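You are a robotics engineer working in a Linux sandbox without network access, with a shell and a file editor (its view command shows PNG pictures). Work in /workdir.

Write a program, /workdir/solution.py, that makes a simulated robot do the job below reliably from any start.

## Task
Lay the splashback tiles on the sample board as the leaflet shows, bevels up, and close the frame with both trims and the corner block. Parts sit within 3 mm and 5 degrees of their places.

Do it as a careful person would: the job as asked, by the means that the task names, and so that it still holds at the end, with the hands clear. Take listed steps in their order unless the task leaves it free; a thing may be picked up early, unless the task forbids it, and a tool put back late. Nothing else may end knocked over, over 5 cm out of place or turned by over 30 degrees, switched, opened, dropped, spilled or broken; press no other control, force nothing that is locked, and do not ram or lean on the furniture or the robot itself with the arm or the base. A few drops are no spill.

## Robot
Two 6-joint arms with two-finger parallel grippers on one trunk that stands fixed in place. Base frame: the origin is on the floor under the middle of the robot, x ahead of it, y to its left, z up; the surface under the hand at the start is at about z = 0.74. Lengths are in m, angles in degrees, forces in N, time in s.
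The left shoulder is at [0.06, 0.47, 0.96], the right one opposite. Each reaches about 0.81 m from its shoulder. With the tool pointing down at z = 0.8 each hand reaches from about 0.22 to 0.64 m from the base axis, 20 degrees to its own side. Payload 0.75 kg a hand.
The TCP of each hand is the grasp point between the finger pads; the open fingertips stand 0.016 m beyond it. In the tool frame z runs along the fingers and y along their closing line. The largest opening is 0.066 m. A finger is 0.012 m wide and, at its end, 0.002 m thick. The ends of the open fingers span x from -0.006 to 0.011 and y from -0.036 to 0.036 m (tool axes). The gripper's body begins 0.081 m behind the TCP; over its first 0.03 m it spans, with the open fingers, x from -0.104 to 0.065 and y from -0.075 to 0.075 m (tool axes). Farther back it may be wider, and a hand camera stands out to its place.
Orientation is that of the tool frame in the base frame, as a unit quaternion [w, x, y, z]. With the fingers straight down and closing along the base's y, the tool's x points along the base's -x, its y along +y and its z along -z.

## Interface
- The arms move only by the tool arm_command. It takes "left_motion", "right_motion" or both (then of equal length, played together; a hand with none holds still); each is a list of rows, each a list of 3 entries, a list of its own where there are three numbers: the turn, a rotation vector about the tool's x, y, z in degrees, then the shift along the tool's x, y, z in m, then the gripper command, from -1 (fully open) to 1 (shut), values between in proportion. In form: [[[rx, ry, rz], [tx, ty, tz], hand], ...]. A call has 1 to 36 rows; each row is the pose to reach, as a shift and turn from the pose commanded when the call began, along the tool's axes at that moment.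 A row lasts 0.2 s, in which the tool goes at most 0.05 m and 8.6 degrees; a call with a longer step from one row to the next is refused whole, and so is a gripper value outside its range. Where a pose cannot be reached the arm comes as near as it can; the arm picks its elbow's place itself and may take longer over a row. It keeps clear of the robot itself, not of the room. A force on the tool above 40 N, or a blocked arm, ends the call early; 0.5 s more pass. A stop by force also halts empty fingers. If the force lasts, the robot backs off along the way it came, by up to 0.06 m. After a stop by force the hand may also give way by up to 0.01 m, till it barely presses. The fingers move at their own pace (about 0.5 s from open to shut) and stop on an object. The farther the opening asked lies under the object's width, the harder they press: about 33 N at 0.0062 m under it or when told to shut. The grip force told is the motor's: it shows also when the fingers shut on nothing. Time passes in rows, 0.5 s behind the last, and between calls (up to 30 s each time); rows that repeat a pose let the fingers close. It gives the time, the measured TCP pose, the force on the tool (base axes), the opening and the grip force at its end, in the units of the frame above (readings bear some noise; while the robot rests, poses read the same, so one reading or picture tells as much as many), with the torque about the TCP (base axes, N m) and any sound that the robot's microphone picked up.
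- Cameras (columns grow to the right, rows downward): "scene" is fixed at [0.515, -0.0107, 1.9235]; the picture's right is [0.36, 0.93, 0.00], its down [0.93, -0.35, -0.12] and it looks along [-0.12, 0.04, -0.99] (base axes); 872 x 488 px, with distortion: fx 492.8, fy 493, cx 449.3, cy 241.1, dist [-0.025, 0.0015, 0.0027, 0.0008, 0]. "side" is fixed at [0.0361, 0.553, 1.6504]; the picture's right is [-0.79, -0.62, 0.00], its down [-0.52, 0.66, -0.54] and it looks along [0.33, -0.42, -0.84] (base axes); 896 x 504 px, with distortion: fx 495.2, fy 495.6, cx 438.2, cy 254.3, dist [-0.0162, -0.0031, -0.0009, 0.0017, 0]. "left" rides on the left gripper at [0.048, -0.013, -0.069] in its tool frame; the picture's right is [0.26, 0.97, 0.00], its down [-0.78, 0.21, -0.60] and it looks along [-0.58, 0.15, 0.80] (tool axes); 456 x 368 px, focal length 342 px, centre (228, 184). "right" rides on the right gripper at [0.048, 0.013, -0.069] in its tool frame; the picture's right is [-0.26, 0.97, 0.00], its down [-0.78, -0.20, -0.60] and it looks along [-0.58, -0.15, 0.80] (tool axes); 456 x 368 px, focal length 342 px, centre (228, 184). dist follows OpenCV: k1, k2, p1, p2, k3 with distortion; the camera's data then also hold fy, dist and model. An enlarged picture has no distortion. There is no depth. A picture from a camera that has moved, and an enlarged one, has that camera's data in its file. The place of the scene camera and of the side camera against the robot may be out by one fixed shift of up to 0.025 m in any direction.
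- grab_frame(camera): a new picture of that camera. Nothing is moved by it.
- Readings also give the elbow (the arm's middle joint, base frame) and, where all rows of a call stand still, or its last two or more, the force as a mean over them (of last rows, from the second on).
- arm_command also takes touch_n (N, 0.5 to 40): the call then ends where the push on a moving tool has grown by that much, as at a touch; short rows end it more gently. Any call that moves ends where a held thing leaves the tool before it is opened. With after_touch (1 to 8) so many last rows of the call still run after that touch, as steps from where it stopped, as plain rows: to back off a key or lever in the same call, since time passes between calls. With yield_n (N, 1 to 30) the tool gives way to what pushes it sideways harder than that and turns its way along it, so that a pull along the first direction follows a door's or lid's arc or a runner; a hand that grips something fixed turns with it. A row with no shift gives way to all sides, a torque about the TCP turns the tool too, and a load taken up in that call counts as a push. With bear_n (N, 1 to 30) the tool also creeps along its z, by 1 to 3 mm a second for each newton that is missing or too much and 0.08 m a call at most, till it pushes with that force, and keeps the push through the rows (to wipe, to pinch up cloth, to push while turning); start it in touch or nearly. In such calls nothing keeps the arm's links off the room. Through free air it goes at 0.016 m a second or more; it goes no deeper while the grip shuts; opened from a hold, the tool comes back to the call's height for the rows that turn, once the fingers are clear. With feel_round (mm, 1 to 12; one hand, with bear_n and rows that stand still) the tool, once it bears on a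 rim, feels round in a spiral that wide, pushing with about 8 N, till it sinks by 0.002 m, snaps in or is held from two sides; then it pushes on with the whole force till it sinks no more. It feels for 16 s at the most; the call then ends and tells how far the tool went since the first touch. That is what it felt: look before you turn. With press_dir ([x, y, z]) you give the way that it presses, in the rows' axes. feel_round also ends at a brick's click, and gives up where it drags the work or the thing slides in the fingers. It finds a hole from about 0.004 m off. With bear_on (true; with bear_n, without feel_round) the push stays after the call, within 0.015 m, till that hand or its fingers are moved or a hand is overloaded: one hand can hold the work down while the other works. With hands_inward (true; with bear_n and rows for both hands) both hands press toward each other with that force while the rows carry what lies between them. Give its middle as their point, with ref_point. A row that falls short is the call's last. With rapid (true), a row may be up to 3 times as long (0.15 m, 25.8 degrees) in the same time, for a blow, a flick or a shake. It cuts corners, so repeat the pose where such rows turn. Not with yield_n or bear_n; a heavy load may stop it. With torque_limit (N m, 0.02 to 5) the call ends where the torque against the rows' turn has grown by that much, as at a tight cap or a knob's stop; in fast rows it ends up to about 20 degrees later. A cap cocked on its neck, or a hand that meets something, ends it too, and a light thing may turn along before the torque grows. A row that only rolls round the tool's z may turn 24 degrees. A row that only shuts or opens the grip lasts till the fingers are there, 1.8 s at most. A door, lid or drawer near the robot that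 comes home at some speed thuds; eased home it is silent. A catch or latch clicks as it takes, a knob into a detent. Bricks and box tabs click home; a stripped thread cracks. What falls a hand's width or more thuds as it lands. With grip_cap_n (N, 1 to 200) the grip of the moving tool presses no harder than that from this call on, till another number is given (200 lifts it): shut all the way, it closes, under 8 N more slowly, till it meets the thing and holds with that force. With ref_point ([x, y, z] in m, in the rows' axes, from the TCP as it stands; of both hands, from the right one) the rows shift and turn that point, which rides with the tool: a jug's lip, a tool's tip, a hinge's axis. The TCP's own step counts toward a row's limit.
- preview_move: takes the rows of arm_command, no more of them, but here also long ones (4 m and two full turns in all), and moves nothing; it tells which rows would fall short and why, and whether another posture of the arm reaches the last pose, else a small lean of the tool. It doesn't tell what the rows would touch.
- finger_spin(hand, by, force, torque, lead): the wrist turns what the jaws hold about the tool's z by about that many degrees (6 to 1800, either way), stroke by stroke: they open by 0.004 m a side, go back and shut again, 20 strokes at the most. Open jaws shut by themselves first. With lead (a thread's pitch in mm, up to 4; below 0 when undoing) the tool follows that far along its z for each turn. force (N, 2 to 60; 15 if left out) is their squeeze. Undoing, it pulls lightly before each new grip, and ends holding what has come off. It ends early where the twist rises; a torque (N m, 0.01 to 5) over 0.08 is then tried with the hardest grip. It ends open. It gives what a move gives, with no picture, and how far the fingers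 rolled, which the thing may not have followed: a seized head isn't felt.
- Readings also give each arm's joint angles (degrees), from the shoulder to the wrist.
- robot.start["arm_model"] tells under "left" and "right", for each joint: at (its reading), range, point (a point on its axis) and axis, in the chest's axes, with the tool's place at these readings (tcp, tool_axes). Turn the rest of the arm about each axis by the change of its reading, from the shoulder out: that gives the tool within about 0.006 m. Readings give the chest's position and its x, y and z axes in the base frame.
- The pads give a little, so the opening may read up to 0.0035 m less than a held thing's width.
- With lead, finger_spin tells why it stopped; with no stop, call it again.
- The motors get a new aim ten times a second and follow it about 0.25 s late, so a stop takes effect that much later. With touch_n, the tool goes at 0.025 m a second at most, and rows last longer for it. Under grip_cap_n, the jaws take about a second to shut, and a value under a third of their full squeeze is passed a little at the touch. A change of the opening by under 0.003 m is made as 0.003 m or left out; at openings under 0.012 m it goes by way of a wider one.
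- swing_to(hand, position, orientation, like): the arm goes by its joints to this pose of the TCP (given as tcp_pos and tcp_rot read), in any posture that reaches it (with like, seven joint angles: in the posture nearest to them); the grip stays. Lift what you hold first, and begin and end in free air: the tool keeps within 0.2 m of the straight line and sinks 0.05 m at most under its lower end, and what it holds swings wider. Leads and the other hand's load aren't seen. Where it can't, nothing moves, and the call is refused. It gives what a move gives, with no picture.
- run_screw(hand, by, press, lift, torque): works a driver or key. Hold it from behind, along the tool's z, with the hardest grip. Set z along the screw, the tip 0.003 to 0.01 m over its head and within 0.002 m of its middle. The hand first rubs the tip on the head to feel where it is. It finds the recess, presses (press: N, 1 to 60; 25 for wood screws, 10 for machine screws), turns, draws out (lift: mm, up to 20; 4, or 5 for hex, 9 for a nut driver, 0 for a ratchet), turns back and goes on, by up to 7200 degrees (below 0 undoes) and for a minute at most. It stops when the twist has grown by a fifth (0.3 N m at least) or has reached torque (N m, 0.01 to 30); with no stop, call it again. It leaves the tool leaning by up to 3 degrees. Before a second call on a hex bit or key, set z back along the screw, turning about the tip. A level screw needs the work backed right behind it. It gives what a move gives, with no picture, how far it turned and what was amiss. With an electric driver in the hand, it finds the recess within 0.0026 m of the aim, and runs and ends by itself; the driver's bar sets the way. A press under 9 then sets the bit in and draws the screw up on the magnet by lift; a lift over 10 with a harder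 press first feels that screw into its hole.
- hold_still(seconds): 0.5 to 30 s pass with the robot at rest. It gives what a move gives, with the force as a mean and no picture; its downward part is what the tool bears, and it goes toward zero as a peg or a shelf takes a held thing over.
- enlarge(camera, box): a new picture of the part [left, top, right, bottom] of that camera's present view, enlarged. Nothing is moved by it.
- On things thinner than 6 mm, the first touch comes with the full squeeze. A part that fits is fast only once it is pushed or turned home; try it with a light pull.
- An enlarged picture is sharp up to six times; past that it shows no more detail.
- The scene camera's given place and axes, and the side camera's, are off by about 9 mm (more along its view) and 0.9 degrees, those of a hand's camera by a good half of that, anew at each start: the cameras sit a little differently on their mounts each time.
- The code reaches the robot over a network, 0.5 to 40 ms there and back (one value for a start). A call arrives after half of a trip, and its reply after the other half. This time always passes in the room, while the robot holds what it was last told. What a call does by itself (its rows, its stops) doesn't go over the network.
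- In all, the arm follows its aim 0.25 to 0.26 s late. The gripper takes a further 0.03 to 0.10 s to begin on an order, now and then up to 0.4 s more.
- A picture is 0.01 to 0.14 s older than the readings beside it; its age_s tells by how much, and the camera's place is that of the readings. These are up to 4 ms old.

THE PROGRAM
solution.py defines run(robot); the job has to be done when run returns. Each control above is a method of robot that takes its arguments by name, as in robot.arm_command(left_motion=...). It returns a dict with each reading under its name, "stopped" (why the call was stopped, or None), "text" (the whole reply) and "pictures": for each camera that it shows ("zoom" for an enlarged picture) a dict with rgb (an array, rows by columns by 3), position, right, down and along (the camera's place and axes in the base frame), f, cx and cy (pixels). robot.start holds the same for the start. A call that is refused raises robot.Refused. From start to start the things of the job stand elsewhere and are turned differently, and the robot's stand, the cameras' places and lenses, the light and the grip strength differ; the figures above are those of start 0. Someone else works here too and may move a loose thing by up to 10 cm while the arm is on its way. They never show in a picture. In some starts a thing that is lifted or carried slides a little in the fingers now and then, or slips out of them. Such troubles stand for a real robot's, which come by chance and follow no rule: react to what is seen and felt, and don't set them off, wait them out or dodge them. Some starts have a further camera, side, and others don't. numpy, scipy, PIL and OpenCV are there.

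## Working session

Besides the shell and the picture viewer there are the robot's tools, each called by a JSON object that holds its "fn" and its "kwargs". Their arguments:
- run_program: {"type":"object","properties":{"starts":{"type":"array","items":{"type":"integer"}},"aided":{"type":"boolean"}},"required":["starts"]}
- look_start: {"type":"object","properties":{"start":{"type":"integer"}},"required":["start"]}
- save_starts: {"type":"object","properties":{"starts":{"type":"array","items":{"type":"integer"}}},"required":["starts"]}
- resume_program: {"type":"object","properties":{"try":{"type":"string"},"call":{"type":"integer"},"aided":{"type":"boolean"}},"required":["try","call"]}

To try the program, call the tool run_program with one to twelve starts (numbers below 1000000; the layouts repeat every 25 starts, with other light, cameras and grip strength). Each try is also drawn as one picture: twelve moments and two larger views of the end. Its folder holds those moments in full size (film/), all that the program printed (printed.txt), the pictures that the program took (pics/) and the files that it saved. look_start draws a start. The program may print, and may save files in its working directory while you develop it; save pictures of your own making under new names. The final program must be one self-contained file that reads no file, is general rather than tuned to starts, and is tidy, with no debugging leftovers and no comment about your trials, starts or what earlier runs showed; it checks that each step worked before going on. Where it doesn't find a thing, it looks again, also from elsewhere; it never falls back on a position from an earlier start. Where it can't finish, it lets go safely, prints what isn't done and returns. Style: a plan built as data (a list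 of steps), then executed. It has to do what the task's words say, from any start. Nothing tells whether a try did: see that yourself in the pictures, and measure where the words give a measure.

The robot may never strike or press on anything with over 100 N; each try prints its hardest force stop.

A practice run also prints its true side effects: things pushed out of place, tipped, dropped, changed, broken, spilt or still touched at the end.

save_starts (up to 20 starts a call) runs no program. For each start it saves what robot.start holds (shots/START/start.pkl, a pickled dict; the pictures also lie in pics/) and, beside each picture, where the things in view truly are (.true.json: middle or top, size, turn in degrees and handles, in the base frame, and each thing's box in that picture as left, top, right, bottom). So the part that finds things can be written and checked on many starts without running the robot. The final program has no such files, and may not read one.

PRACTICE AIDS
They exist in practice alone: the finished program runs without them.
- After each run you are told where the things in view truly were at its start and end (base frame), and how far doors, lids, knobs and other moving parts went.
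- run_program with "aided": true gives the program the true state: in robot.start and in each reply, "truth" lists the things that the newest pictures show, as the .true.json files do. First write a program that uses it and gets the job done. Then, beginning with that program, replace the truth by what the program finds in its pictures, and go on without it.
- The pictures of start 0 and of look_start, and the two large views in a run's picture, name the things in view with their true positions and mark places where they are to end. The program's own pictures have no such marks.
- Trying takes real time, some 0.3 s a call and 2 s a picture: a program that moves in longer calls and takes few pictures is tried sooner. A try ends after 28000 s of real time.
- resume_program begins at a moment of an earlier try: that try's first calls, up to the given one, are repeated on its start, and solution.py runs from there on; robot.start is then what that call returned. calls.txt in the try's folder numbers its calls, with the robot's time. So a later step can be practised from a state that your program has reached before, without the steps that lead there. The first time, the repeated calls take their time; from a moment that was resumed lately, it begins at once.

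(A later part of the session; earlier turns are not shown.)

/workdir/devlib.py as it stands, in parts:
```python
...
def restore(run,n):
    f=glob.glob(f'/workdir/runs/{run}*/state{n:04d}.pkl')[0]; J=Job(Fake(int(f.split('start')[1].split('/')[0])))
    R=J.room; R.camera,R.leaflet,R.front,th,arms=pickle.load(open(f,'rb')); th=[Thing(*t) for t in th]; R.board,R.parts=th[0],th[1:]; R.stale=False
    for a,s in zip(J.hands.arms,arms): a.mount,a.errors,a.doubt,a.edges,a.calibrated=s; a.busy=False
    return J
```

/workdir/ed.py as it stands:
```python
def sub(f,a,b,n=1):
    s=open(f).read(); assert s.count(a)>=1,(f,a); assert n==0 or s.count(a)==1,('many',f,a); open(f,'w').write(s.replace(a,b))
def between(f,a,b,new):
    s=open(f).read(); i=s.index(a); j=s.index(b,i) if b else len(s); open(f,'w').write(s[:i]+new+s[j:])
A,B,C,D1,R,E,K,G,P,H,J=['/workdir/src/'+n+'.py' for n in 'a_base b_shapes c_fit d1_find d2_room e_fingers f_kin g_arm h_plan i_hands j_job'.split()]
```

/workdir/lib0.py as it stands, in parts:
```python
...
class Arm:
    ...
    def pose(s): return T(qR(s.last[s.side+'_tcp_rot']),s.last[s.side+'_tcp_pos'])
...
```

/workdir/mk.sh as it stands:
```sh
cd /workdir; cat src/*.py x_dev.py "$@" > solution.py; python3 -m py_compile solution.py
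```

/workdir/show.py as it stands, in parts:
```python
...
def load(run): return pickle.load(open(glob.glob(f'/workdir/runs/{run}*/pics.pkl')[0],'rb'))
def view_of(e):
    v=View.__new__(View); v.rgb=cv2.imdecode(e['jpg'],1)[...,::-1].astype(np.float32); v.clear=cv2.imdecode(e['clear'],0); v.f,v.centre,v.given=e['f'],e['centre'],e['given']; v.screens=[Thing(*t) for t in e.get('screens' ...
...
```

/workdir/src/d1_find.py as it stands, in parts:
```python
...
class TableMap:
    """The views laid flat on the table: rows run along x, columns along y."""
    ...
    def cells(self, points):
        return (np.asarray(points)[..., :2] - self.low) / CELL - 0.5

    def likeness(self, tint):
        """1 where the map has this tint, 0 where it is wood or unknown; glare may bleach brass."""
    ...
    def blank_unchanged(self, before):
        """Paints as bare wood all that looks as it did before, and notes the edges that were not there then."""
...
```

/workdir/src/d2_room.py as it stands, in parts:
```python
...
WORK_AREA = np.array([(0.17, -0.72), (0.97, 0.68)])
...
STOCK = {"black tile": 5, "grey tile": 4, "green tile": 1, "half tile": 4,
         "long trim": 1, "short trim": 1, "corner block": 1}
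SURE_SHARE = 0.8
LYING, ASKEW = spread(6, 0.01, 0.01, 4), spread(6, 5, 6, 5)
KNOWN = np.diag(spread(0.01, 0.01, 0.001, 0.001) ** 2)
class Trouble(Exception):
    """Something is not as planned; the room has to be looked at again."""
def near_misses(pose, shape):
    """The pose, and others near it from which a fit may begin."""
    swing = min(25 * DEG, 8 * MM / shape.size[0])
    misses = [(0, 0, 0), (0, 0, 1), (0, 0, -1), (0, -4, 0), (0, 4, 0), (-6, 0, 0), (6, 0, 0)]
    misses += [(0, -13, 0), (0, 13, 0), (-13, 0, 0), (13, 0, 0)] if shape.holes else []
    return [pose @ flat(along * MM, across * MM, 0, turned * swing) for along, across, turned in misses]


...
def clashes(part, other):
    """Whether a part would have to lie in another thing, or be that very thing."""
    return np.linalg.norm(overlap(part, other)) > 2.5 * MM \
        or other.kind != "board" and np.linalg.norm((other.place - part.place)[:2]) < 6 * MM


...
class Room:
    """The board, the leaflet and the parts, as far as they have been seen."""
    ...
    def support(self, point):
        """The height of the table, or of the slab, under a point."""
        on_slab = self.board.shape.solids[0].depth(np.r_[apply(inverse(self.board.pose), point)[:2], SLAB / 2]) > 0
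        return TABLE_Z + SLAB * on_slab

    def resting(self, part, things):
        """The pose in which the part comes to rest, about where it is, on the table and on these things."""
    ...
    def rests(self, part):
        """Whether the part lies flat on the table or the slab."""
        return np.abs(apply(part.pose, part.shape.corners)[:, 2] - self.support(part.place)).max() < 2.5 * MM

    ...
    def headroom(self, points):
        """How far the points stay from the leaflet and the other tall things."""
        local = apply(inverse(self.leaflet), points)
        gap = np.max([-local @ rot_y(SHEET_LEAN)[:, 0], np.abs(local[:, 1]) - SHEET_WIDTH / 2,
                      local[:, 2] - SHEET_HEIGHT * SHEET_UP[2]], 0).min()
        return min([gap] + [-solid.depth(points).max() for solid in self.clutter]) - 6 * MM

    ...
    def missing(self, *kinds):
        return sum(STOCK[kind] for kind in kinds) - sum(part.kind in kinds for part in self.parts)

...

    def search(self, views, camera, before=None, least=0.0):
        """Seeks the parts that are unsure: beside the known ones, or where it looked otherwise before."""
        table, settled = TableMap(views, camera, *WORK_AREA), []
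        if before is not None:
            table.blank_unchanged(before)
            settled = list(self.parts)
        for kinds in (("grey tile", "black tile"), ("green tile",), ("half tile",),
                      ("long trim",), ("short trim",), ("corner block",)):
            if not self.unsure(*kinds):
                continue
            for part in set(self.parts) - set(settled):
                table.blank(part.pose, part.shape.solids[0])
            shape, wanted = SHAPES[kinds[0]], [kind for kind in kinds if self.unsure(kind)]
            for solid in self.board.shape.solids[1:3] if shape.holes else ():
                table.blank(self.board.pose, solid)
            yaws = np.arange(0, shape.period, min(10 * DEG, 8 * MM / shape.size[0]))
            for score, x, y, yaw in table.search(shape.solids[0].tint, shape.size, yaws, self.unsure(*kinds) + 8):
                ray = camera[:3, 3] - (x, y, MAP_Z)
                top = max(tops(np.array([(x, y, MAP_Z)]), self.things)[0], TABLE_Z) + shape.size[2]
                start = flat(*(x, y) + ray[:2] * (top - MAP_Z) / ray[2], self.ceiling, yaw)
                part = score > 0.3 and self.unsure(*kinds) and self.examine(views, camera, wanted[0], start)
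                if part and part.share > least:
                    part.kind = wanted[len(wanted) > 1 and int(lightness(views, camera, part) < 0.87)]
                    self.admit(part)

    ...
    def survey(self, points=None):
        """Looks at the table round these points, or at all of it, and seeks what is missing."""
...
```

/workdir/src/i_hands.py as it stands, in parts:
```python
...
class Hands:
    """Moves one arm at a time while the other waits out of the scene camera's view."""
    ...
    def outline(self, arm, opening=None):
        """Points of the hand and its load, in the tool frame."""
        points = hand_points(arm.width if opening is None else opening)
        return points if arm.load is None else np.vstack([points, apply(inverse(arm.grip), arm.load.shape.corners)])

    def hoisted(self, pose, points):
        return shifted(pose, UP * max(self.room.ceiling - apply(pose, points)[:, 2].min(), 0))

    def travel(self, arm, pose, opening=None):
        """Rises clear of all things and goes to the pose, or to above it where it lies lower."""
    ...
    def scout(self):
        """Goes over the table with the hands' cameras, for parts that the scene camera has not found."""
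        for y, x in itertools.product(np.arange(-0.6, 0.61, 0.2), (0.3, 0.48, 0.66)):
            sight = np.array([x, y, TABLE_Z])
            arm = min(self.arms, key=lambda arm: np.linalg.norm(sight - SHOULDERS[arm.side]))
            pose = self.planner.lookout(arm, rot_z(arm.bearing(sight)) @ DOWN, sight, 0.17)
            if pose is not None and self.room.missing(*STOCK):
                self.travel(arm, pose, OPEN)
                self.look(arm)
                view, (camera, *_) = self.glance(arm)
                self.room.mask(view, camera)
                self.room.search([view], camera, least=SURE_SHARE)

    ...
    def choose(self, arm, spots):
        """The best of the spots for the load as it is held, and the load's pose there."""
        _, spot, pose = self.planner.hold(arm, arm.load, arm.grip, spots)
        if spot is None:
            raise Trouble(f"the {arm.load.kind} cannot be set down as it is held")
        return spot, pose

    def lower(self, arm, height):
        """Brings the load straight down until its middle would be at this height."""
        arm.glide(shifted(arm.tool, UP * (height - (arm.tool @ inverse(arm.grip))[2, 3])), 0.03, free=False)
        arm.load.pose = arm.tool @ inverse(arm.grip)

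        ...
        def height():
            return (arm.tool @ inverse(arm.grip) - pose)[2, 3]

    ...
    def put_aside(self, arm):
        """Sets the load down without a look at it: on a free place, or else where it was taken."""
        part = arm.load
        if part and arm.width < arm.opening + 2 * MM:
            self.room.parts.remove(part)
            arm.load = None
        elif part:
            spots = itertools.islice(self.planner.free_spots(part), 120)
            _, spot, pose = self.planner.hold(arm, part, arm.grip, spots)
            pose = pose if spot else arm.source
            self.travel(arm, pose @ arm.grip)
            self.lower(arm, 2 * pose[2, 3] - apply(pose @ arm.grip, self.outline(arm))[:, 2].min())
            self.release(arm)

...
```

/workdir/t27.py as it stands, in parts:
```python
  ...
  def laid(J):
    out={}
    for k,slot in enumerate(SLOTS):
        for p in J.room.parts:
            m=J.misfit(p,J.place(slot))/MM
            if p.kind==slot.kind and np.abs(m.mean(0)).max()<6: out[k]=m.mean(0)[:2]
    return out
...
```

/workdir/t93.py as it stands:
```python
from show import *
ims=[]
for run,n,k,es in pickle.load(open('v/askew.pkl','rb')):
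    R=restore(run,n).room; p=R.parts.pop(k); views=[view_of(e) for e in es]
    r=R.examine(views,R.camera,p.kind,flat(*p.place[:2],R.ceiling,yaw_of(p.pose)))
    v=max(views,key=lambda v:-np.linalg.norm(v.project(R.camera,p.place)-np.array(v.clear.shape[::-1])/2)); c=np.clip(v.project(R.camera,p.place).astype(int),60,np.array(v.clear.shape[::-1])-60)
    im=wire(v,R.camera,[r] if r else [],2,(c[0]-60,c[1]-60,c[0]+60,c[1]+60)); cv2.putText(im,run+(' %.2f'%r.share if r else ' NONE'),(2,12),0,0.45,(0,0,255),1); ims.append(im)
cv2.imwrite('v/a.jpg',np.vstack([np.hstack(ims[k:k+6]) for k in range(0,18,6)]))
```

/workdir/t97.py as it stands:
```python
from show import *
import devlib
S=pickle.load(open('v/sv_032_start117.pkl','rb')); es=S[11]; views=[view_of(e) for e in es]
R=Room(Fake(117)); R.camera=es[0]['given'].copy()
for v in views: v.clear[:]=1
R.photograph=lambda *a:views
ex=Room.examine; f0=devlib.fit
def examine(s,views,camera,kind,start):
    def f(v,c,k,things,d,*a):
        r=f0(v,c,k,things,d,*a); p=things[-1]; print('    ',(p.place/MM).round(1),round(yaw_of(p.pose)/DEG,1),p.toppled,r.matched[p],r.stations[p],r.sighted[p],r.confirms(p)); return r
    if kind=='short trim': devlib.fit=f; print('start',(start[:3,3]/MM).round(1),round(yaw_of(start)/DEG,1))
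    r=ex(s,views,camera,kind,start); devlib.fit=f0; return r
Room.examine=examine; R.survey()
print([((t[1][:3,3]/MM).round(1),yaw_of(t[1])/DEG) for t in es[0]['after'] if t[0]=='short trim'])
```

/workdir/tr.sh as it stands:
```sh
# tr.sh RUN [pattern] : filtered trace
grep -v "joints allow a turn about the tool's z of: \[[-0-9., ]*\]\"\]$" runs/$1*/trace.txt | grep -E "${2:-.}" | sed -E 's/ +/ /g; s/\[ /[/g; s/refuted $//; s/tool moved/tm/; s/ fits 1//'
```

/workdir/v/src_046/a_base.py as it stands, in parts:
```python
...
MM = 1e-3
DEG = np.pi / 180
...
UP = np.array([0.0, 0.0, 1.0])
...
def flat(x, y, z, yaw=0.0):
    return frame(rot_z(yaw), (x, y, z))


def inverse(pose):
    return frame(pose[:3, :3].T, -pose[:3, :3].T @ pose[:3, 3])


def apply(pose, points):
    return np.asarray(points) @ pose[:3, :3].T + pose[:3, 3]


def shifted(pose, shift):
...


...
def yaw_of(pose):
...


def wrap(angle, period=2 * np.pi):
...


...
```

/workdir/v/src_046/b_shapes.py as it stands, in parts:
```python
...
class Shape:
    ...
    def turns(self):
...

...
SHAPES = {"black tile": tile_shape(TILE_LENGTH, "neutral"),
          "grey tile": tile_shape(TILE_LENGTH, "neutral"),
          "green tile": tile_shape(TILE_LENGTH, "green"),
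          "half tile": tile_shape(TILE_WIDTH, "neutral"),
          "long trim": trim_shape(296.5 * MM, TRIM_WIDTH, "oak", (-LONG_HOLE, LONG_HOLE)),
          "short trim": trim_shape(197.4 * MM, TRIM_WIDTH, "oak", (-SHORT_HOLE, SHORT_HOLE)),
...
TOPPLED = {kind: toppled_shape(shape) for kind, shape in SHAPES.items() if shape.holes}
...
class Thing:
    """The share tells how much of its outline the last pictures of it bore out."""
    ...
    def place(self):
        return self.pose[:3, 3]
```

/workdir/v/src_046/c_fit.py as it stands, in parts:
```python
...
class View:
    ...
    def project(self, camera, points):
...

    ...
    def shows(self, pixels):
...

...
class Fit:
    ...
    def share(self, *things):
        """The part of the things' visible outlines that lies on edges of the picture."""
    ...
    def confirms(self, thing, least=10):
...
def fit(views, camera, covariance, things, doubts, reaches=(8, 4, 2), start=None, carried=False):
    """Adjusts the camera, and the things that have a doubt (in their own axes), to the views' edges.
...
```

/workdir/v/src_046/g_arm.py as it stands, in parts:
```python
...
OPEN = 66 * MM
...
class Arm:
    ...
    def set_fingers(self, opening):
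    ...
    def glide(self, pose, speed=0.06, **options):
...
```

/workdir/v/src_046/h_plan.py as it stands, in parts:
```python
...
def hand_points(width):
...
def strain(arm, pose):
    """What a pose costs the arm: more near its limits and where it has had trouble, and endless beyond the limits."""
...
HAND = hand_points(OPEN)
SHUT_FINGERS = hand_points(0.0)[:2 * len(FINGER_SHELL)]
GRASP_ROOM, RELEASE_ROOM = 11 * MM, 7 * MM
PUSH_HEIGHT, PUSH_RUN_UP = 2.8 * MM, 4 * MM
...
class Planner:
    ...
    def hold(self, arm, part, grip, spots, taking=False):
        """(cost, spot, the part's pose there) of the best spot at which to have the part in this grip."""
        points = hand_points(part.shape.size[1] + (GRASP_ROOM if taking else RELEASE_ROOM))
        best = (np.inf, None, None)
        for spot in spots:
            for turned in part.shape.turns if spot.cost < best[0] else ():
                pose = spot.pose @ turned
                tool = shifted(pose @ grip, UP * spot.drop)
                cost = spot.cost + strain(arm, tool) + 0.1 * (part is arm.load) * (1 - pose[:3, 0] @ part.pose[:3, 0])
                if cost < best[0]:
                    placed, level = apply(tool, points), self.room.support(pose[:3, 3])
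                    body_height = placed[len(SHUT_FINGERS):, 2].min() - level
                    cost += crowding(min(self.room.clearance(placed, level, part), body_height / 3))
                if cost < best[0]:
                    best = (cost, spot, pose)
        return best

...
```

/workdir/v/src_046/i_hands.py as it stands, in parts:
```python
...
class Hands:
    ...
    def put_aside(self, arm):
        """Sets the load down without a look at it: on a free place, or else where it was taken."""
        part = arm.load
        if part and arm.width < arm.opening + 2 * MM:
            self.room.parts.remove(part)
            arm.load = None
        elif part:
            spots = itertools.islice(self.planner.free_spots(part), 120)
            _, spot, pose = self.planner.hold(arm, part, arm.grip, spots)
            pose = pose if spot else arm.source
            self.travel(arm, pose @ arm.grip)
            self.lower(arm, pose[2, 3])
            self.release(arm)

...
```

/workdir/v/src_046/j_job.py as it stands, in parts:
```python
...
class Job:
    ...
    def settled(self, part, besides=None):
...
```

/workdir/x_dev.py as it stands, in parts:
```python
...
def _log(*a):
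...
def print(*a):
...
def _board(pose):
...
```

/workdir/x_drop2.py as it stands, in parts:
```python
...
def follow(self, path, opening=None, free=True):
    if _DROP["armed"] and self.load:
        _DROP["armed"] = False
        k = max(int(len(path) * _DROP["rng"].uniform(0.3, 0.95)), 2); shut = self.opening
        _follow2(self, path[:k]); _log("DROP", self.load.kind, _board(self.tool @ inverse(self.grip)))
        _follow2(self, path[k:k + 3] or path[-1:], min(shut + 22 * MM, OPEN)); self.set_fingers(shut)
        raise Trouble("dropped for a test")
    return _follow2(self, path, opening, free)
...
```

```bash
cd /workdir; python3 - <<'EOF'
from ed import *
between(R,"    def examine(self, views, camera, kind, start):","    def missing(self, *kinds):",'''    def weigh(self, views, camera, part, others, below):
        """Fits a part as it would rest on the lower things; tells how well the pictures bear it out.

        It cannot lie steeply, nor in other things, nor over edges of theirs that are plainly seen.
        """
        for reaches in ((6, 3), (3, 2)):
            part.pose = self.resting(part, below)
            found = fit(views, camera, KNOWN, others + [part], {part: LYING}, reaches)
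        steep = part.pose[2, 2] < 0.7
        part.share = min(found.share(part), 0.5 if steep else 1)
        merit = found.matched[part].sum() * part.share
        if steep or not found.confirms(part) or any(clashes(part, other) for other in others):
            return 0
        if self.rests(part):
            return merit
        bare = fit(views, camera, KNOWN, others, {}, (2,))
        covered = sum((bare.matched[thing] - found.matched[thing]).sum() for thing in below[1:])
        return 0.85 * merit if covered < merit / 3 else 0

    def examine(self, views, camera, kind, start):
        """The part of this kind that lies about here, if the pictures bear it out.

        The fits begin round the start, and then round the best of them.
        """
        shape = SHAPES[kind]
        views = [v for v in views if v.shows(v.project(camera, apply(start, shape.corners))).any()]
        others = [t for t in self.things if np.linalg.norm(t.place - start[:3, 3]) < 0.25 or t is self.board]
        below = [t for t in others if t.place[2] < start[2, 3] - 2 * MM or t is self.board]
        postures = [(start, False)] + [(start @ turned, True) for turned in shape.turns[:len(shape.turns) // 2]
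                                       if kind in TOPPLED]
        misses, results = near_misses(np.eye(4), shape), []
        for middle, toppled in postures if views else ():
            best = Thing(kind, middle, share=0)
            for index, miss in enumerate(misses + misses[1:]):
                part = Thing(kind, (middle if index < len(misses) else best.pose) @ miss, toppled)
                merit = self.weigh(views, camera, part, others, below)
                results += [(merit * (0.9 if results else 1), part)] * bool(merit)
                best = max(best, part, key=lambda thing: thing.share)
                if not 0.25 <= best.share <= 0.9:
                    break
        return max(results, key=lambda pair: pair[0])[1] if results else None

''')
EOF
python3 t97.py | tail -4; python3 t93.py; (timeout 500 python3 t58.py first 0 2 > v/d1.txt & timeout 500 python3 t58.py first 1 2 > v/d2.txt; wait); grep -c " ok" v/d1.txt v/d2.txt; grep -v " ok" v/d1.txt v/d2.txt | cut -c1-250
```

```text
     [ 618.1 -401.5  740. ] 26.2 True [86.  0.] [180.  16.] [180.  16.] False
     [ 640.9 -390.4  740. ] 26.1 True [79.  0.] [180.  16.] [180.  16.] False
     [ 640.9 -390.3  740. ] 26.2 True [79.  0.] [180.  16.] [180.  16.] False
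[(array([ 630.8, -397.6,  740. ]), np.float64(26.164393099269276))]
v/d1.txt:24
v/d2.txt:23
v/d1.txt:034_start134 17 (['corner block d 1083.8 a 2.7 '], 'low', [], 'missing', [])
v/d2.txt:036_start188 11 (['grey tile d 0.7 a 0.0 ', 'black tile d 0.7 a 0.0 '], 'low', [], 'missing', [])
```

```bash
cd /workdir; python3 - <<'EOF'
from ed import *
sub(R,"misses, results = near_misses(np.eye(4), shape), []","misses, results, plain = near_misses(np.eye(4), shape), [], False")
sub(R,"""                best = max(best, part, key=lambda thing: thing.share)
                if not 0.25 <= best.share <= 0.9:
""","""                best, plain = max(best, part, key=lambda thing: thing.share), plain or part.share > 0.9
                if plain or best.share < 0.25:
""")
EOF
cat > x_drop4.py <<'EOF'
# dev: lets some tiles fall from the carry over the laid field or the fixed trims
_DROP = dict(left=4, rng=None)
_MAXTROUBLES, _MAXCALLS = 30, 2500
_put2 = Hands.put
def put(self, arm, spots):
    part, room = arm.load, self.room
    if _DROP["rng"] is None: _DROP["rng"] = np.random.default_rng(int(abs(room.camera[0, 3]) * 1e7))
    rng = _DROP["rng"]; laid = [p for p in room.parts if p is not part and _J.settled(p)]
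    if _DROP["left"] and not part.shape.holes and len(laid) >= 2 and rng.random() < 0.35:
        _, pose = self.choose(arm, spots)
        for _ in range(30):
            p = laid[rng.integers(len(laid))].place + rng.normal(0, 0.025, 3)
            there = flat(p[0], p[1], pose[2, 3], yaw_of(pose) + rng.normal(0, 0.3))
            if strain(arm, self.hoisted(there @ arm.grip, self.outline(arm))) < 2 and room.headroom(apply(shifted(there, UP * 0.03) @ arm.grip, HAND)) > 0.01:
                _DROP["left"] -= 1; shut = arm.opening
                self.travel(arm, shifted(there, UP * rng.uniform(0.03, 0.05)) @ arm.grip); _log("DROP", part.kind, _board(arm.tool @ inverse(arm.grip)))
                arm.set_fingers(OPEN); arm.glide(shifted(arm.tool, UP * 0.02)); arm.set_fingers(shut)
                raise Trouble("dropped for a test")
    return _put2(self, arm, spots)
Hands.put = put
EOF
bash mk.sh x_drop4.py
```

```text
(no output)
```

{"fn": "run_program", "kwargs": {"starts": [218,205,206,207]}}

```text
start 218: the program ran to its end; ended at 1792 s after 1081 calls; force stops 2, the hardest at 40 N; side effects: none; picture: runs/048_start218/film.png
truly, at the start (base frame, m): black tile middle [0.543, 0.245, 0.745], turned -88.0 degrees; black tile middle [0.371, 0.263, 0.745], turned -88.0 degrees; black tile middle [0.322, -0.352, 0.745], turned -142.0 degrees; grey half tile middle [0.414, -0.236, 0.745], turned -98.0 degrees; grey tile middle [0.301, 0.292, 0.745], turned -86.0 degrees; grey tile middle [0.473, 0.412, 0.745], turned -79.0 degrees; grey half tile middle [0.703, -0.391, 0.745], turned 165.0 degrees; black tile middle [0.688, 0.279, 0.745], turned -168.0 degrees; green tile middle [0.371, -0.537, 0.745], turned 176.0 degrees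; black tile middle [0.614, 0.432, 0.745], turned 114.0 degrees; grey half tile middle [0.54, -0.455, 0.745], turned 155.0 degrees; grey tile middle [0.373, 0.419, 0.745], turned -130.0 degrees; grey tile middle [0.452, 0.235, 0.745], turned -76.0 degrees; grey half tile middle [0.423, -0.317, 0.745], turned -18.0 degrees; short oak trim middle [0.624, -0.294, 0.747], turned -167.0 degrees; long oak trim middle [0.309, -0.085, 0.747], turned -84.0 degrees
truly, at the end (base frame, m): black tile middle [0.441, 0.099, 0.757], turned -90.0 degrees; black tile middle [0.506, -0.04, 0.767], turned 107.0 degrees; black tile middle [0.54, -0.099, 0.757], turned 90.0 degrees; grey half tile middle [0.491, -0.122, 0.757], turned -90.0 degrees; grey tile middle [0.491, -0.048, 0.757], turned 90.0 degrees; grey tile middle [0.473, 0.412, 0.745], turned -79.0 degrees; grey half tile middle [0.703, -0.391, 0.745], turned 165.0 degrees; black tile middle [0.54, 0.001, 0.757], turned 90.0 degrees; green tile middle [0.442, 0.0, 0.757], turned 90.0 degrees; black tile middle [0.54, 0.1, 0.757], turned 90.0 degrees; grey half tile middle [0.491, 0.124, 0.757], turned -180.0 degrees; grey tile middle [0.373, 0.419, 0.745], turned -130.0 degrees; grey tile middle [0.491, 0.051, 0.757], turned -90.0 degrees; grey half tile middle [0.423, -0.317, 0.745], turned -18.0 degrees; short oak trim middle [0.624, -0.294, 0.747], turned -167.0 degrees; long oak trim middle [0.556, 0.215, 0.747], turned -1.0 degrees
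[89 s, call 51] Trouble: the left arm was stopped: stopped in row 20 (left hand): the held thing left the tool; the commanded pose is now the measured one.
[292 s, call 187] Trouble: dropped for a test.
[501 s, call 325] Trouble: the half tile has gone from under the hand.
[627 s, call 433] Trouble: dropped for a test.
[650 s, call 457] Trouble: the black tile cannot be set down as it is held.
[673 s, call 480] Trouble: the black tile has gone from under the hand.
[849 s, call 585] Trouble: dropped for a test.
[877 s, call 611] Trouble: the black tile cannot be set down as it is held.
[909 s, call 633] Trouble: the black tile is not where it should be.
[1109 s, call 724] Trouble: dropped for a test.
[1221 s, call 777] Trouble: the left arm was stopped: stopped in row 20 (left hand): the force on the tool passed its limit at 40 N (the readings are from after the stop); the commanded pose is now the measured one.
[1378 s, call 865] Trouble: the left arm was stopped: stopped in row 20 (left hand): the force on the tool passed its limit at 40 N (the readings are from after the stop); the commanded pose is now the measured one.
[1523 s, call 946] Trouble: no black tile is seen.
[1650 s, call 1007] Trouble: the black tile is not where it should be.
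[1792 s, call 1081] Trouble: no black tile can be reached.
[1792 s, call 1081] Not done: the black tile in row 3, place 3; the half tile in row 4, place 1; the grey tile in row 4, place 2; the grey tile in row 4, place 3; the half tile in row 4, place 4; the corner block on the corner pin; the long trim on the near pins; the short trim on the right pins.
cpu 454 s

start 205: the program ran to its end; ended at 1303 s after 934 calls; force stops 0; side effects: none; picture: runs/048_start205/film.png
truly, at the start (base frame, m): black tile middle [0.302, 0.31, 0.745], turned -3.0 degrees; black tile middle [0.38, 0.182, 0.745], turned -87.0 degrees; black tile middle [0.391, -0.38, 0.745], turned 80.0 degrees; grey half tile middle [0.378, -0.275, 0.745], turned 143.0 degrees; grey tile middle [0.285, 0.185, 0.745], turned 117.0 degrees; grey tile middle [0.452, 0.378, 0.745], turned -91.0 degrees; grey half tile middle [0.639, -0.275, 0.745], turned 169.0 degrees; black tile middle [0.576, 0.26, 0.745], turned -170.0 degrees; green tile middle [0.278, -0.575, 0.745], turned 69.0 degrees; black tile middle [0.602, 0.406, 0.745], turned 95.0 degrees; grey half tile middle [0.381, -0.497, 0.745], turned -154.0 degrees; grey tile middle [0.315, 0.456, 0.745], turned 162.0 degrees; grey tile middle [0.461, 0.23, 0.745], turned -98.0 degrees; grey half tile middle [0.516, -0.492, 0.745], turned 24.0 degrees; short oak trim middle [0.56, -0.372, 0.747], turned 178.0 degrees; long oak trim middle [0.272, -0.102, 0.747], turned -95.0 degrees
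truly, at the end (base frame, m): black tile middle [0.441, -0.149, 0.757], turned 90.0 degrees; black tile middle [0.441, 0.049, 0.757], turned -90.0 degrees; black tile middle [0.54, -0.049, 0.757], turned 90.0 degrees; grey half tile middle [0.392, 0.074, 0.757], turned -90.0 degrees; grey tile middle [0.392, 0.001, 0.757], turned 90.0 degrees; grey tile middle [0.491, -0.098, 0.757], turned -90.0 degrees; grey half tile middle [0.491, 0.074, 0.757], turned 90.0 degrees; black tile middle [0.54, -0.148, 0.757], turned 90.0 degrees; green tile middle [0.441, -0.05, 0.757], turned 90.0 degrees; black tile middle [0.54, 0.049, 0.757], turned 90.0 degrees; grey half tile middle [0.392, -0.174, 0.757], turned 179.0 degrees; grey tile middle [0.392, -0.1, 0.757], turned -91.0 degrees; grey tile middle [0.491, 0.0, 0.757], turned -90.0 degrees; grey half tile middle [0.491, -0.173, 0.757], turned 0.0 degrees; short oak trim middle [0.465, -0.207, 0.759], turned -180.0 degrees; long oak trim middle [0.358, -0.05, 0.759], turned -90.0 degrees
[210 s, call 126] Trouble: dropped for a test.
[307 s, call 209] Trouble: dropped for a test.
[334 s, call 238] Trouble: dropped for a test.
[496 s, call 351] Trouble: dropped for a test.
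[1302 s, call 934] All tiles are laid and the frame is closed.
cpu 158 s

start 206: the program ran to its end; ended at 2580 s after 1695 calls; force stops 0; side effects: none; picture: runs/048_start206/film.png
truly, at the start (base frame, m): black tile middle [0.397, 0.467, 0.745], turned -79.0 degrees; black tile middle [0.498, 0.273, 0.745], turned -92.0 degrees; black tile middle [0.395, -0.232, 0.745], turned -81.0 degrees; grey half tile middle [0.475, -0.248, 0.745], turned -92.0 degrees; grey tile middle [0.405, 0.283, 0.745], turned 178.0 degrees; grey tile middle [0.575, 0.4, 0.745], turned -88.0 degrees; grey half tile middle [0.486, -0.419, 0.745], turned 99.0 degrees; black tile middle [0.728, 0.325, 0.745], turned -119.0 degrees; green tile middle [0.577, -0.351, 0.745], turned 66.0 degrees; black tile middle [0.77, 0.456, 0.745], turned 106.0 degrees; grey half tile middle [0.584, -0.542, 0.745], turned 167.0 degrees; grey tile middle [0.501, 0.531, 0.745], turned 41.0 degrees; grey tile middle [0.613, 0.234, 0.745], turned 84.0 degrees; grey half tile middle [0.547, -0.224, 0.745], turned -12.0 degrees; short oak trim middle [0.773, -0.335, 0.747], turned 154.0 degrees; long oak trim middle [0.374, 0.059, 0.747], turned -103.0 degrees
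truly, at the end (base frame, m): black tile middle [0.64, -0.099, 0.757], turned -90.0 degrees; black tile middle [0.64, 0.099, 0.757], turned -90.0 degrees; black tile middle [0.64, 0.001, 0.757], turned 90.0 degrees; grey half tile middle [0.491, 0.124, 0.757], turned 90.0 degrees; grey tile middle [0.491, -0.05, 0.757], turned -88.0 degrees; grey tile middle [0.591, 0.051, 0.757], turned -90.0 degrees; grey half tile middle [0.491, -0.124, 0.757], turned 92.0 degrees; black tile middle [0.541, 0.1, 0.757], turned 90.0 degrees; green tile middle [0.542, 0.001, 0.757], turned 90.0 degrees; black tile middle [0.542, -0.098, 0.757], turned 90.0 degrees; grey half tile middle [0.591, 0.124, 0.757], turned -180.0 degrees; grey tile middle [0.493, 0.05, 0.757], turned -90.0 degrees; grey tile middle [0.591, -0.049, 0.757], turned 90.0 degrees; grey half tile middle [0.591, -0.123, 0.757], turned -90.0 degrees; short oak trim middle [0.565, -0.157, 0.759], turned -180.0 degrees; long oak trim middle [0.457, 0.0, 0.759], turned -90.0 degrees
[749 s, call 457] Trouble: dropped for a test.
[1102 s, call 683] Trouble: dropped for a test.
[1436 s, call 906] Trouble: dropped for a test.
[1643 s, call 1045] Trouble: dropped for a test.
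[1705 s, call 1075] Trouble: the grey tile is not where it should be.
[1729 s, call 1093] Trouble: the grey tile is not where it should be.
[1763 s, call 1116] Trouble: the grey tile is not held.
[2057 s, call 1303] Trouble: no half tile can be reached.
[2057 s, call 1315] Trouble: no half tile can be reached.
[2057 s, call 1327] Trouble: no half tile can be reached.
[2057 s, call 1339] Trouble: no half tile can be reached.
[2151 s, call 1395] Trouble: no half tile can be reached.
[2151 s, call 1407] Trouble: no half tile can be reached.
[2151 s, call 1419] Trouble: no half tile can be reached.
[2151 s, call 1431] Trouble: no half tile can be reached.
[2151 s, call 1443] Trouble: no half tile can be reached.
[2580 s, call 1695] All tiles are laid and the frame is closed.
cpu 345 s

start 207: the program ran to its end; ended at 1817 s after 1190 calls; force stops 0; side effects: none; picture: runs/048_start207/film.png
truly, at the start (base frame, m): black tile middle [0.408, 0.447, 0.745], turned -76.0 degrees; black tile middle [0.772, 0.378, 0.745], turned 162.0 degrees; black tile middle [0.496, -0.404, 0.745], turned -148.0 degrees; grey half tile middle [0.447, -0.212, 0.745], turned -71.0 degrees; grey tile middle [0.41, 0.306, 0.745], turned -95.0 degrees; grey tile middle [0.558, 0.434, 0.745], turned -85.0 degrees; grey half tile middle [0.729, -0.365, 0.745], turned -97.0 degrees; black tile middle [0.656, 0.335, 0.745], turned -88.0 degrees; green tile middle [0.383, -0.37, 0.745], turned 98.0 degrees; black tile middle [0.666, 0.481, 0.745], turned 104.0 degrees; grey half tile middle [0.402, -0.114, 0.745], turned -178.0 degrees; grey tile middle [0.49, 0.45, 0.745], turned -90.0 degrees; grey tile middle [0.56, 0.296, 0.745], turned -63.0 degrees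; grey half tile middle [0.404, 0.005, 0.745], turned -176.0 degrees; short oak trim middle [0.608, -0.235, 0.747], turned 161.0 degrees; long oak trim middle [0.345, 0.052, 0.747], turned 91.0 degrees
truly, at the end (base frame, m): black tile middle [0.64, 0.149, 0.757], turned 90.0 degrees; black tile middle [0.64, 0.05, 0.757], turned 90.0 degrees; black tile middle [0.64, -0.049, 0.757], turned 90.0 degrees; grey half tile middle [0.492, -0.073, 0.757], turned -180.0 degrees; grey tile middle [0.492, 0.001, 0.757], turned -90.0 degrees; grey tile middle [0.591, 0.1, 0.757], turned -90.0 degrees; grey half tile middle [0.591, -0.073, 0.757], turned -91.0 degrees; black tile middle [0.541, -0.049, 0.757], turned -90.0 degrees; green tile middle [0.542, 0.05, 0.757], turned -90.0 degrees; black tile middle [0.541, 0.149, 0.757], turned 91.0 degrees; grey half tile middle [0.491, 0.174, 0.757], turned -91.0 degrees; grey tile middle [0.591, 0.002, 0.757], turned -90.0 degrees; grey tile middle [0.492, 0.1, 0.757], turned 91.0 degrees; grey half tile middle [0.59, 0.174, 0.757], turned -180.0 degrees; short oak trim middle [0.565, -0.107, 0.759], turned -180.0 degrees; long oak trim middle [0.458, 0.05, 0.759], turned 90.0 degrees
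[407 s, call 238] Trouble: the black tile has gone from under the hand.
[736 s, call 451] Trouble: dropped for a test.
[764 s, call 477] Trouble: dropped for a test.
[988 s, call 627] Trouble: dropped for a test.
[1396 s, call 883] Trouble: dropped for a test.
[1816 s, call 1190] All tiles are laid and the frame is closed.
cpu 172 s
```

```bash
cd /workdir; bash tr.sh 048_start218 "DROP|CARRY|PUSH|BEAR|PRINT|look#|survey|SCOUT" | awk '$2>=720 && $2<=800' | sed -E 's/; laid:.*//; s/tm \[[^]]*\] \[[^]]*\]//' | cut -c1-230; echo; bash tr.sh 048_start218 "DROP|look#|PRINT|take:" | awk '$2>=430 && $2<=458 || $2>=584 && $2<=635' | sed -E 's/tm \[[^]]*\] \[[^]]*\]//' | cut -c1-230
```

```text
1105.5 721 DROP black tile b(-57.4 -189.0 58.9 | -0.1 0.2 -68.4)
1108.8 724 PRINT Trouble: dropped for a test.
1116.3 740 survey: pics to #291; 16 parts, missing ['black tile']
1151.3 746 look#292 True share 0.96 of 911  
1155.7 748 look#293 True share 0.96 of 563  
1158.1 750 look#294 True share 0.97 of 146  
1165.8 752 look#295 True share 0.94 of 941  
1169.1 754 look#296 True share 0.94 of 555  
1180.5 762 look#297 True share 0.89 of 1209  
1184.9 764 look#298 True share 0.98 of 379  
1189.4 766 look#299 True share 1.00 of 97  
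1197.0 768 look#300 True share 0.80 of 208  
1200.9 770 look#301 True share 0.89 of 431  
1208.6 772 look#302 True share 0.95 of 224  black tile [56. 17.] [56. 17.] vs guess [-3.5 1.1 3.2 5.4 -0.5 1.7] b(-29.5 -49.8 21.1 | 6.4 -0.5 90.6) slot[-4.2 0.1 9.5] max 12.7 
1208.6 772 BEAR_ON left at [515.5 83.4 785.9] shift [0. 75. 0.] tilt 15
1214.0 774 look#303 True share 0.97 of 297  
1221.0 777 PRINT Trouble: the left arm was stopped: stopped in row 20 (left hand): the force on the tool passed its limit at 40 N (the readings are from after the stop); the commanded pose is now the measured one.
1228.2 793 survey: pics to #315; 16 parts, missing ['black tile']
1228.2 793 SCOUT 
1255.5 795 look#316 False share 0.00 of 0  
1259.7 798 look#317 False share 0.00 of 0  

 623.9 430 DROP black tile b(-97.5 -66.7 59.3 | -0.1 0.1 -72.9)
 627.3 433 PRINT Trouble: dropped for a test.
 643.2 451 look#171 True share 0.93 of 678  black tile [58. 26.] [58. 26.] vs guess [-0. -0.5 0.7 -0.8 0.9 -0.3] b(-113.7 -72.7 17.5 | 11.2 -1.3 -84.2) slot[10.6 -22.8 5.9] max 25.6 
 645.1 453 look#172 True share 0.92 of 484  black tile [46. 13.] [46. 13.] vs guess [0.1 0.2 0. -0. 0. 0. ] b(-113.6 -72.5 17.5 | 11.2 -1.3 -84.2) slot[10.6 -22.6 5.9] max 25.4 
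 647.7 455 take: width 48.3 miss [0.4 -1.6 -0.8] rot [-0.2 -0.1 -0.1] F [-6. 5.5 2.2]
 649.8 457 look#173 True share 0.96 of 160  black tile [33. 13.] [33. 13.] vs guess [0.5 3.9 2.5 -0.9 0. 0.2] b(-136.9 -49.4 42.2 | 0.1 -0.9 -89.9) slot[-12.7 0.5 30.6] max 31.4 
 649.8 457 PRINT Trouble: the black tile cannot be set down as it is held.
 848.9 585 PRINT Trouble: dropped for a test.
 867.1 603 look#229 True share 0.98 of 666  black tile [57. 24.] [58. 24.] vs guess [-0. 0. 0.3 0.3 0.2 0.2] b(-112.8 -119.1 21.4 | 0.2 -0.3 88.2) slot[11.5 -69.2 9.8] max 70.0 
 868.8 605 look#230 True share 0.98 of 487  black tile [50. 13.] [55. 13.] vs guess [0.2 -0. -0. 0. -0. 0.1] b(-112.6 -119.2 21.4 | 0.2 -0.3 88.3) slot[11.6 -69.3 9.8] max 70.0 
 873.2 609 take: width 48.3 miss [0.2 2.4 -1.6] rot [0.4 -0.3 0.2] F [-2.9 -1.9 3.8]
 876.7 611 look#231 True fits 7 share 0.94 of 636  black tile [19. 13.] [31. 26.] vs guess [-0.2 -15.3 1.3 0.4 -0. -0. ] b(-135.7 -264.7 40.0 | 0.2 -0.6 89.9) slot[-11.4 -16.8 28.4] max 29.1 
 876.7 611 PRINT Trouble: the black tile cannot be set down as it is held.
 908.6 633 look#244 False fits 8 share 0.74 of 456  black tile [48. 3.] [52. 15.] vs guess [0. 0. 0. -0. -0. 0.] b(-112.7 -131.1 11.6 | -0.0 0.0 88.9) slot[11.5 -81.2 0. ] max 81.7 refuted ['green tile']
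 908.6 633 PRINT Trouble: the black tile is not where it should be.
```

```bash
cd /workdir; cat > t98.py <<'EOF'
# replay the logged survey n of a run, with the memory rebuilt from the earlier ones
from show import *
import sys,devlib
run,N=sys.argv[1],int(sys.argv[2]); L=[e for e in load(run) if e['tag']=='survey' and e['n']<=N]; ns=sorted({e['n'] for e in L}); mem=None
for n in ns[-25:-1]:
    R=restore(run,n).room
    if R.missing(*STOCK): continue
    T=TableMap([view_of(e) for e in L if e['n']==n],R.camera,*WORK_AREA)
    if mem is None: mem=T.rgb
    else: mem[T.known]=T.rgb[T.known]
R=restore(run,N).room; R.memory=mem; views=[view_of(e) for e in L if e['n']==N]; R.photograph=lambda *a:views
rel=lambda p:(apply(inverse(R.board.pose),p[:3,3])/MM).round().astype(int).tolist()+[round(yaw_of(p)/DEG)]
w=Room.weigh; f0=devlib.fit; FS=[]; cnt=[0]
def f(*a,**k): FS.append(f0(*a,**k)); return FS[-1]
devlib.fit=f
def weigh(s,views,camera,part,others,below):
    a=rel(part.pose); FS.clear(); m=w(s,views,camera,part,others,below); F=FS[1]; cnt[0]+=1
    if cnt[0]<int(sys.argv[3]): print(part.kind[:5],a,rel(part.pose),'%.2f'%part.share,F.matched[part],F.stations[part],F.sighted[part],'merit %.0f'%m,'cov',len(FS)>2 and sum((FS[2].matched[t]-F.matched[t]).sum() for t in below[1:]),[o.kind for o in others if clashes(part,o)])
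    return m
Room.weigh=weigh
T=TableMap(views,R.camera,*WORK_AREA); T.blank_unchanged(mem); R.survey(); print('missing',R.missing(*STOCK))
c=T.cells(apply(R.board.pose,(-.1,-.15,0)))[::-1]; crop=lambda a:cv2.resize(cv2.getRectSubPix(np.uint8(np.clip(a,0,255)),(170,130),tuple(map(float,c))),None,fx=2,fy=2)[::-1,::-1]
p=apply(R.board.pose,(-.08,-.17,0.02)); v=max(views,key=lambda v:-np.linalg.norm(v.project(R.camera,p)-np.array(v.clear.shape[::-1])/2))
cv2.imwrite('v/a.jpg',np.hstack([cv2.getRectSubPix(np.uint8(v.rgb[...,::-1]),(340,260),tuple(map(float,v.project(R.camera,p)))),crop(T.new_edges[...,None]*np.full(3,255)),crop(T.likeness('neutral')[...,None]*np.full(3,255))]))
EOF
python3 t98.py 048_start218 740 10
```

```text
black [-50, -182, 39, 107] [-50, -185, 21, 107] 1.00 [113.  70.] [113.  70.] [136.  70.] merit 156 cov 52.0 []
black [-28, -51, 18, 90] [-27, -51, 15, 93] 1.00 [67. 35.] [67. 35.] [116.  52.] merit 87 cov 1.0 []
black [-50, -185, 21, 107] [-52, -186, 21, 107] 1.00 [84. 70.] [84. 70.] [138.  72.] merit 0 cov 60.0 []
missing 0
```

View /workdir/v/a.jpg

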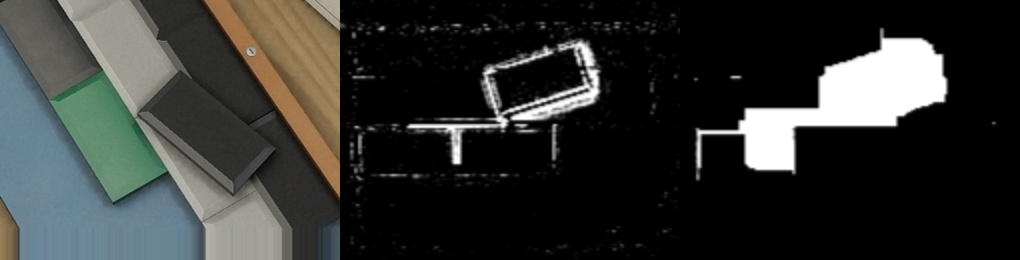

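```bash
cd /workdir; python3 - <<'EOF'
from ed import *
sub(R,"""        covered = sum((bare.matched[thing] - found.matched[thing]).sum() for thing in below[1:])
""","""        covered = sum((bare.matched[thing] - found.matched[thing]).sum() for thing in below[1:]
                      if abs(wrap(yaw_of(thing.pose) - yaw_of(part.pose), np.pi / 2)) < 4 * DEG)
""")
sub(R,"It cannot lie steeply, nor in other things, nor over edges of theirs that are plainly seen.","It cannot lie steeply, nor in other things, nor on them with an outline that is really theirs.")
sub(R,"def search(self, views, camera, before=None, least=0.0):","def search(self, views, camera, before=None, strict=False):")
sub(R,'''"""Seeks the parts that are unsure: beside the known ones, or where it looked otherwise before."""''','''"""Seeks the parts that are unsure: beside the known ones, or where it looked otherwise before.

        A strict search admits only parts that are clearly seen to lie flat.
        """''')
sub(R,"if part and part.share > least:","if part and (not strict or part.share > SURE_SHARE and self.rests(part)):")
sub(H,"least=SURE_SHARE","strict=True")
sub(H,"self.lower(arm, 2 * pose[2, 3] - apply(pose @ arm.grip, self.outline(arm))[:, 2].min())","self.lower(arm, pose[2, 3])")
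sub(H,'''        """Brings the load straight down until its middle would be at this height."""
        arm.glide(shifted(arm.tool, UP * (height - (arm.tool @ inverse(arm.grip))[2, 3])), 0.03, free=False)
''','''        """Brings the load straight down until its middle would be at this height, or the fingertips are down."""
        place = (arm.tool @ inverse(arm.grip))[:3, 3]
        leeway = apply(arm.tool, hand_points(arm.width))[:, 2].min() - self.room.support(place) + 1 * MM
        arm.glide(shifted(arm.tool, -UP * min(place[2] - height, leeway)), 0.03, free=False)
''')
sub(P,'''                    body_height = placed''','''                    placed += UP * np.clip(level - placed[:, 2].min(), 0, SHORT_FALL * (part is arm.load))
                    body_height = placed''')
sub(P,"GRASP_ROOM, RELEASE_ROOM = 11 * MM, 7 * MM","GRASP_ROOM, RELEASE_ROOM, SHORT_FALL = 11 * MM, 7 * MM, 3 * MM")
EOF
bash tr.sh 048_start206 "DROP|CARRY|PUSH|BEAR|PRINT|look#.*tile|take:|survey|DO" | awk '$2>=1040 && $2<=1135 || $2>=1270 && $2<=1305' | sed -E 's/; laid:.*( [0-9]+:[^ ]* [0-9]+:[^ ]* [0-9]+:[^ ]* [0-9]+:[^ ]*)$/\1/; s/tm \[[^]]*\] \[[^]]*\]//' | cut -c1-220
```

```text
1634.3 1041 take: width 48.0 miss [0.6 0.8 -0.4] rot [-0. -0.2 -0.1] F [-3.3 1.5 4.1]
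1640.0 1042 DROP grey tile b(-232.7 -39.5 42.5 | -0.0 -0.1 105.8)
1643.3 1045 PRINT Trouble: dropped for a test.
1653.2 1061 survey: pics to #286; 17 parts, missing []; laid: 0:1.1,0.6/-0.0 1:1.1,0.6/0.0 2:1.1,-0.3/0.0 3:1.5,0.9/-0.1 4:1.5,1.5/0.0 5:1.5,2.0/-0.0 6:1.4,0.6/0.0 7:1.1,0.3/0.8 8:1.8,0.7/0.2 9:1.7,1.0/0.2 10:1.0,1.0/0.3
1680.8 1063 look#287 True share 0.97 of 729  grey tile [58. 19.] [58. 23.] vs guess [-0.2 0.3 1.3 5.4 5.5 0.9] b(-232.5 -38.4 13.7 | -24.1 -5.5 94.9) slot[-58.7 61. 2.1] max 65.1 
1680.8 1063 BEAR_ON left at [419.2 83.1 778. ] shift [0. 75. 0.] tilt 0
1698.0 1073 survey: pics to #289; 17 parts, missing []; laid: 0:1.1,0.6/0.0 1:1.2,0.6/0.0 2:1.1,-0.3/0.0 3:1.5,0.8/0.0 4:1.5,1.5/0.0 5:1.5,0.8/-0.0 6:1.5,0.4/-0.3 7:1.3,0.5/0.4 8:1.8,0.7/0.2 9:1.8,0.9/0.1 10:0.9,1.0/0.3 
1698.0 1073 CARRY left grey tile [416.4 170.2 747.2] cost 1.7 tilt 37 off 0 spots 40
1705.0 1075 look#290 False fits 8 share 0.70 of 588  grey tile [42. 3.] [52. 26.] vs guess [0. 0. 0. 0. 0. 0.] b(-236.9 40.9 7.2 | -18.2 -0.3 -103.8) refuted ['corner block']
1705.0 1075 PRINT Trouble: the grey tile is not where it should be.
1713.5 1091 survey: pics to #302; 17 parts, missing [] 9:1.7,1.0/0.2 10:0.9,1.0/0.2 11:1.9,1.4/0.4 13:1.2,-4.0/1.4
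1713.5 1091 CARRY left grey tile [419. 174.6 740. ] cost 2.0 tilt 30 off -13 spots 40
1729.1 1093 look#303 False fits 8 share 0.88 of 684  grey tile [52. 8.] [54. 26.] vs guess [0. 0. -0. 0. 0. -0.] b(-234.4 45.3 -0.0 | 0.0 0.0 -103.7) 
1729.1 1093 PRINT Trouble: the grey tile is not where it should be.
1737.5 1109 survey: pics to #315; 17 parts, missing [] 9:1.7,1.0/0.2 10:0.9,1.0/0.2 11:1.9,1.4/0.4 13:1.2,-4.0/1.4
1737.5 1109 CARRY left grey tile [419. 174.6 740. ] cost 2.0 tilt 30 off -13 spots 40
1748.5 1111 look#316 True fits 8 share 0.88 of 676  grey tile [55. 9.] [56. 26.] vs guess [1.2 1.4 6. -0.6 -0.1 -0. ] b(-233.2 46.7 6.0 | 0.2 -0.6 -103.7) 
1751.0 1113 look#317 False share 0.89 of 601  grey tile [49. 2.] [51. 13.] vs guess [0. 0. 0. 0. 0. 0.] b(-233.2 46.7 6.0 | 0.2 -0.6 -103.7) 
1758.2 1115 take: width 44.7 miss [1.6 -0.7 2.2] rot [-0.2 -0.1 0.5] F [-4.6 2.4 6.5]
1762.7 1116 PRINT Trouble: the grey tile is not held.
1770.6 1132 survey: pics to #329; 17 parts, missing [] 9:1.7,1.0/0.1 10:0.9,1.0/0.2 11:1.9,1.4/0.4 13:1.2,-4.0/1.4
2007.0 1273 survey: pics to #371; 17 parts, missing [] 10:0.8,1.0/0.3 11:1.8,0.5/0.4 12:1.6,-3.2/1.0 13:1.0,-5.9/1.4
2007.0 1273 DO ('check', ['the black tile in row 1, place 1'])
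2007.0 1285 survey: pics to #383; 17 parts, missing [] 10:0.9,1.0/0.2 11:1.9,1.6/0.5 12:1.6,-3.2/1.1 13:1.1,-6.0/1.4
2007.0 1285 CARRY left long trim [355.4 42. 740. ] cost 0.1 tilt 0 off 0 spots 120
2040.7 1292 take: width 15.0 miss [-0.7 -1.4 -0.2] rot [0. -0. -0.] F [0.2 0.8 4.3]
2056.6 1303 survey: pics to #388; 17 parts, missing [] 10:0.9,1.0/0.3 11:1.9,1.6/0.5 12:1.6,-3.2/1.1 13:1.1,-6.0/1.4
2056.6 1303 PRINT Trouble: no half tile can be reached.
```

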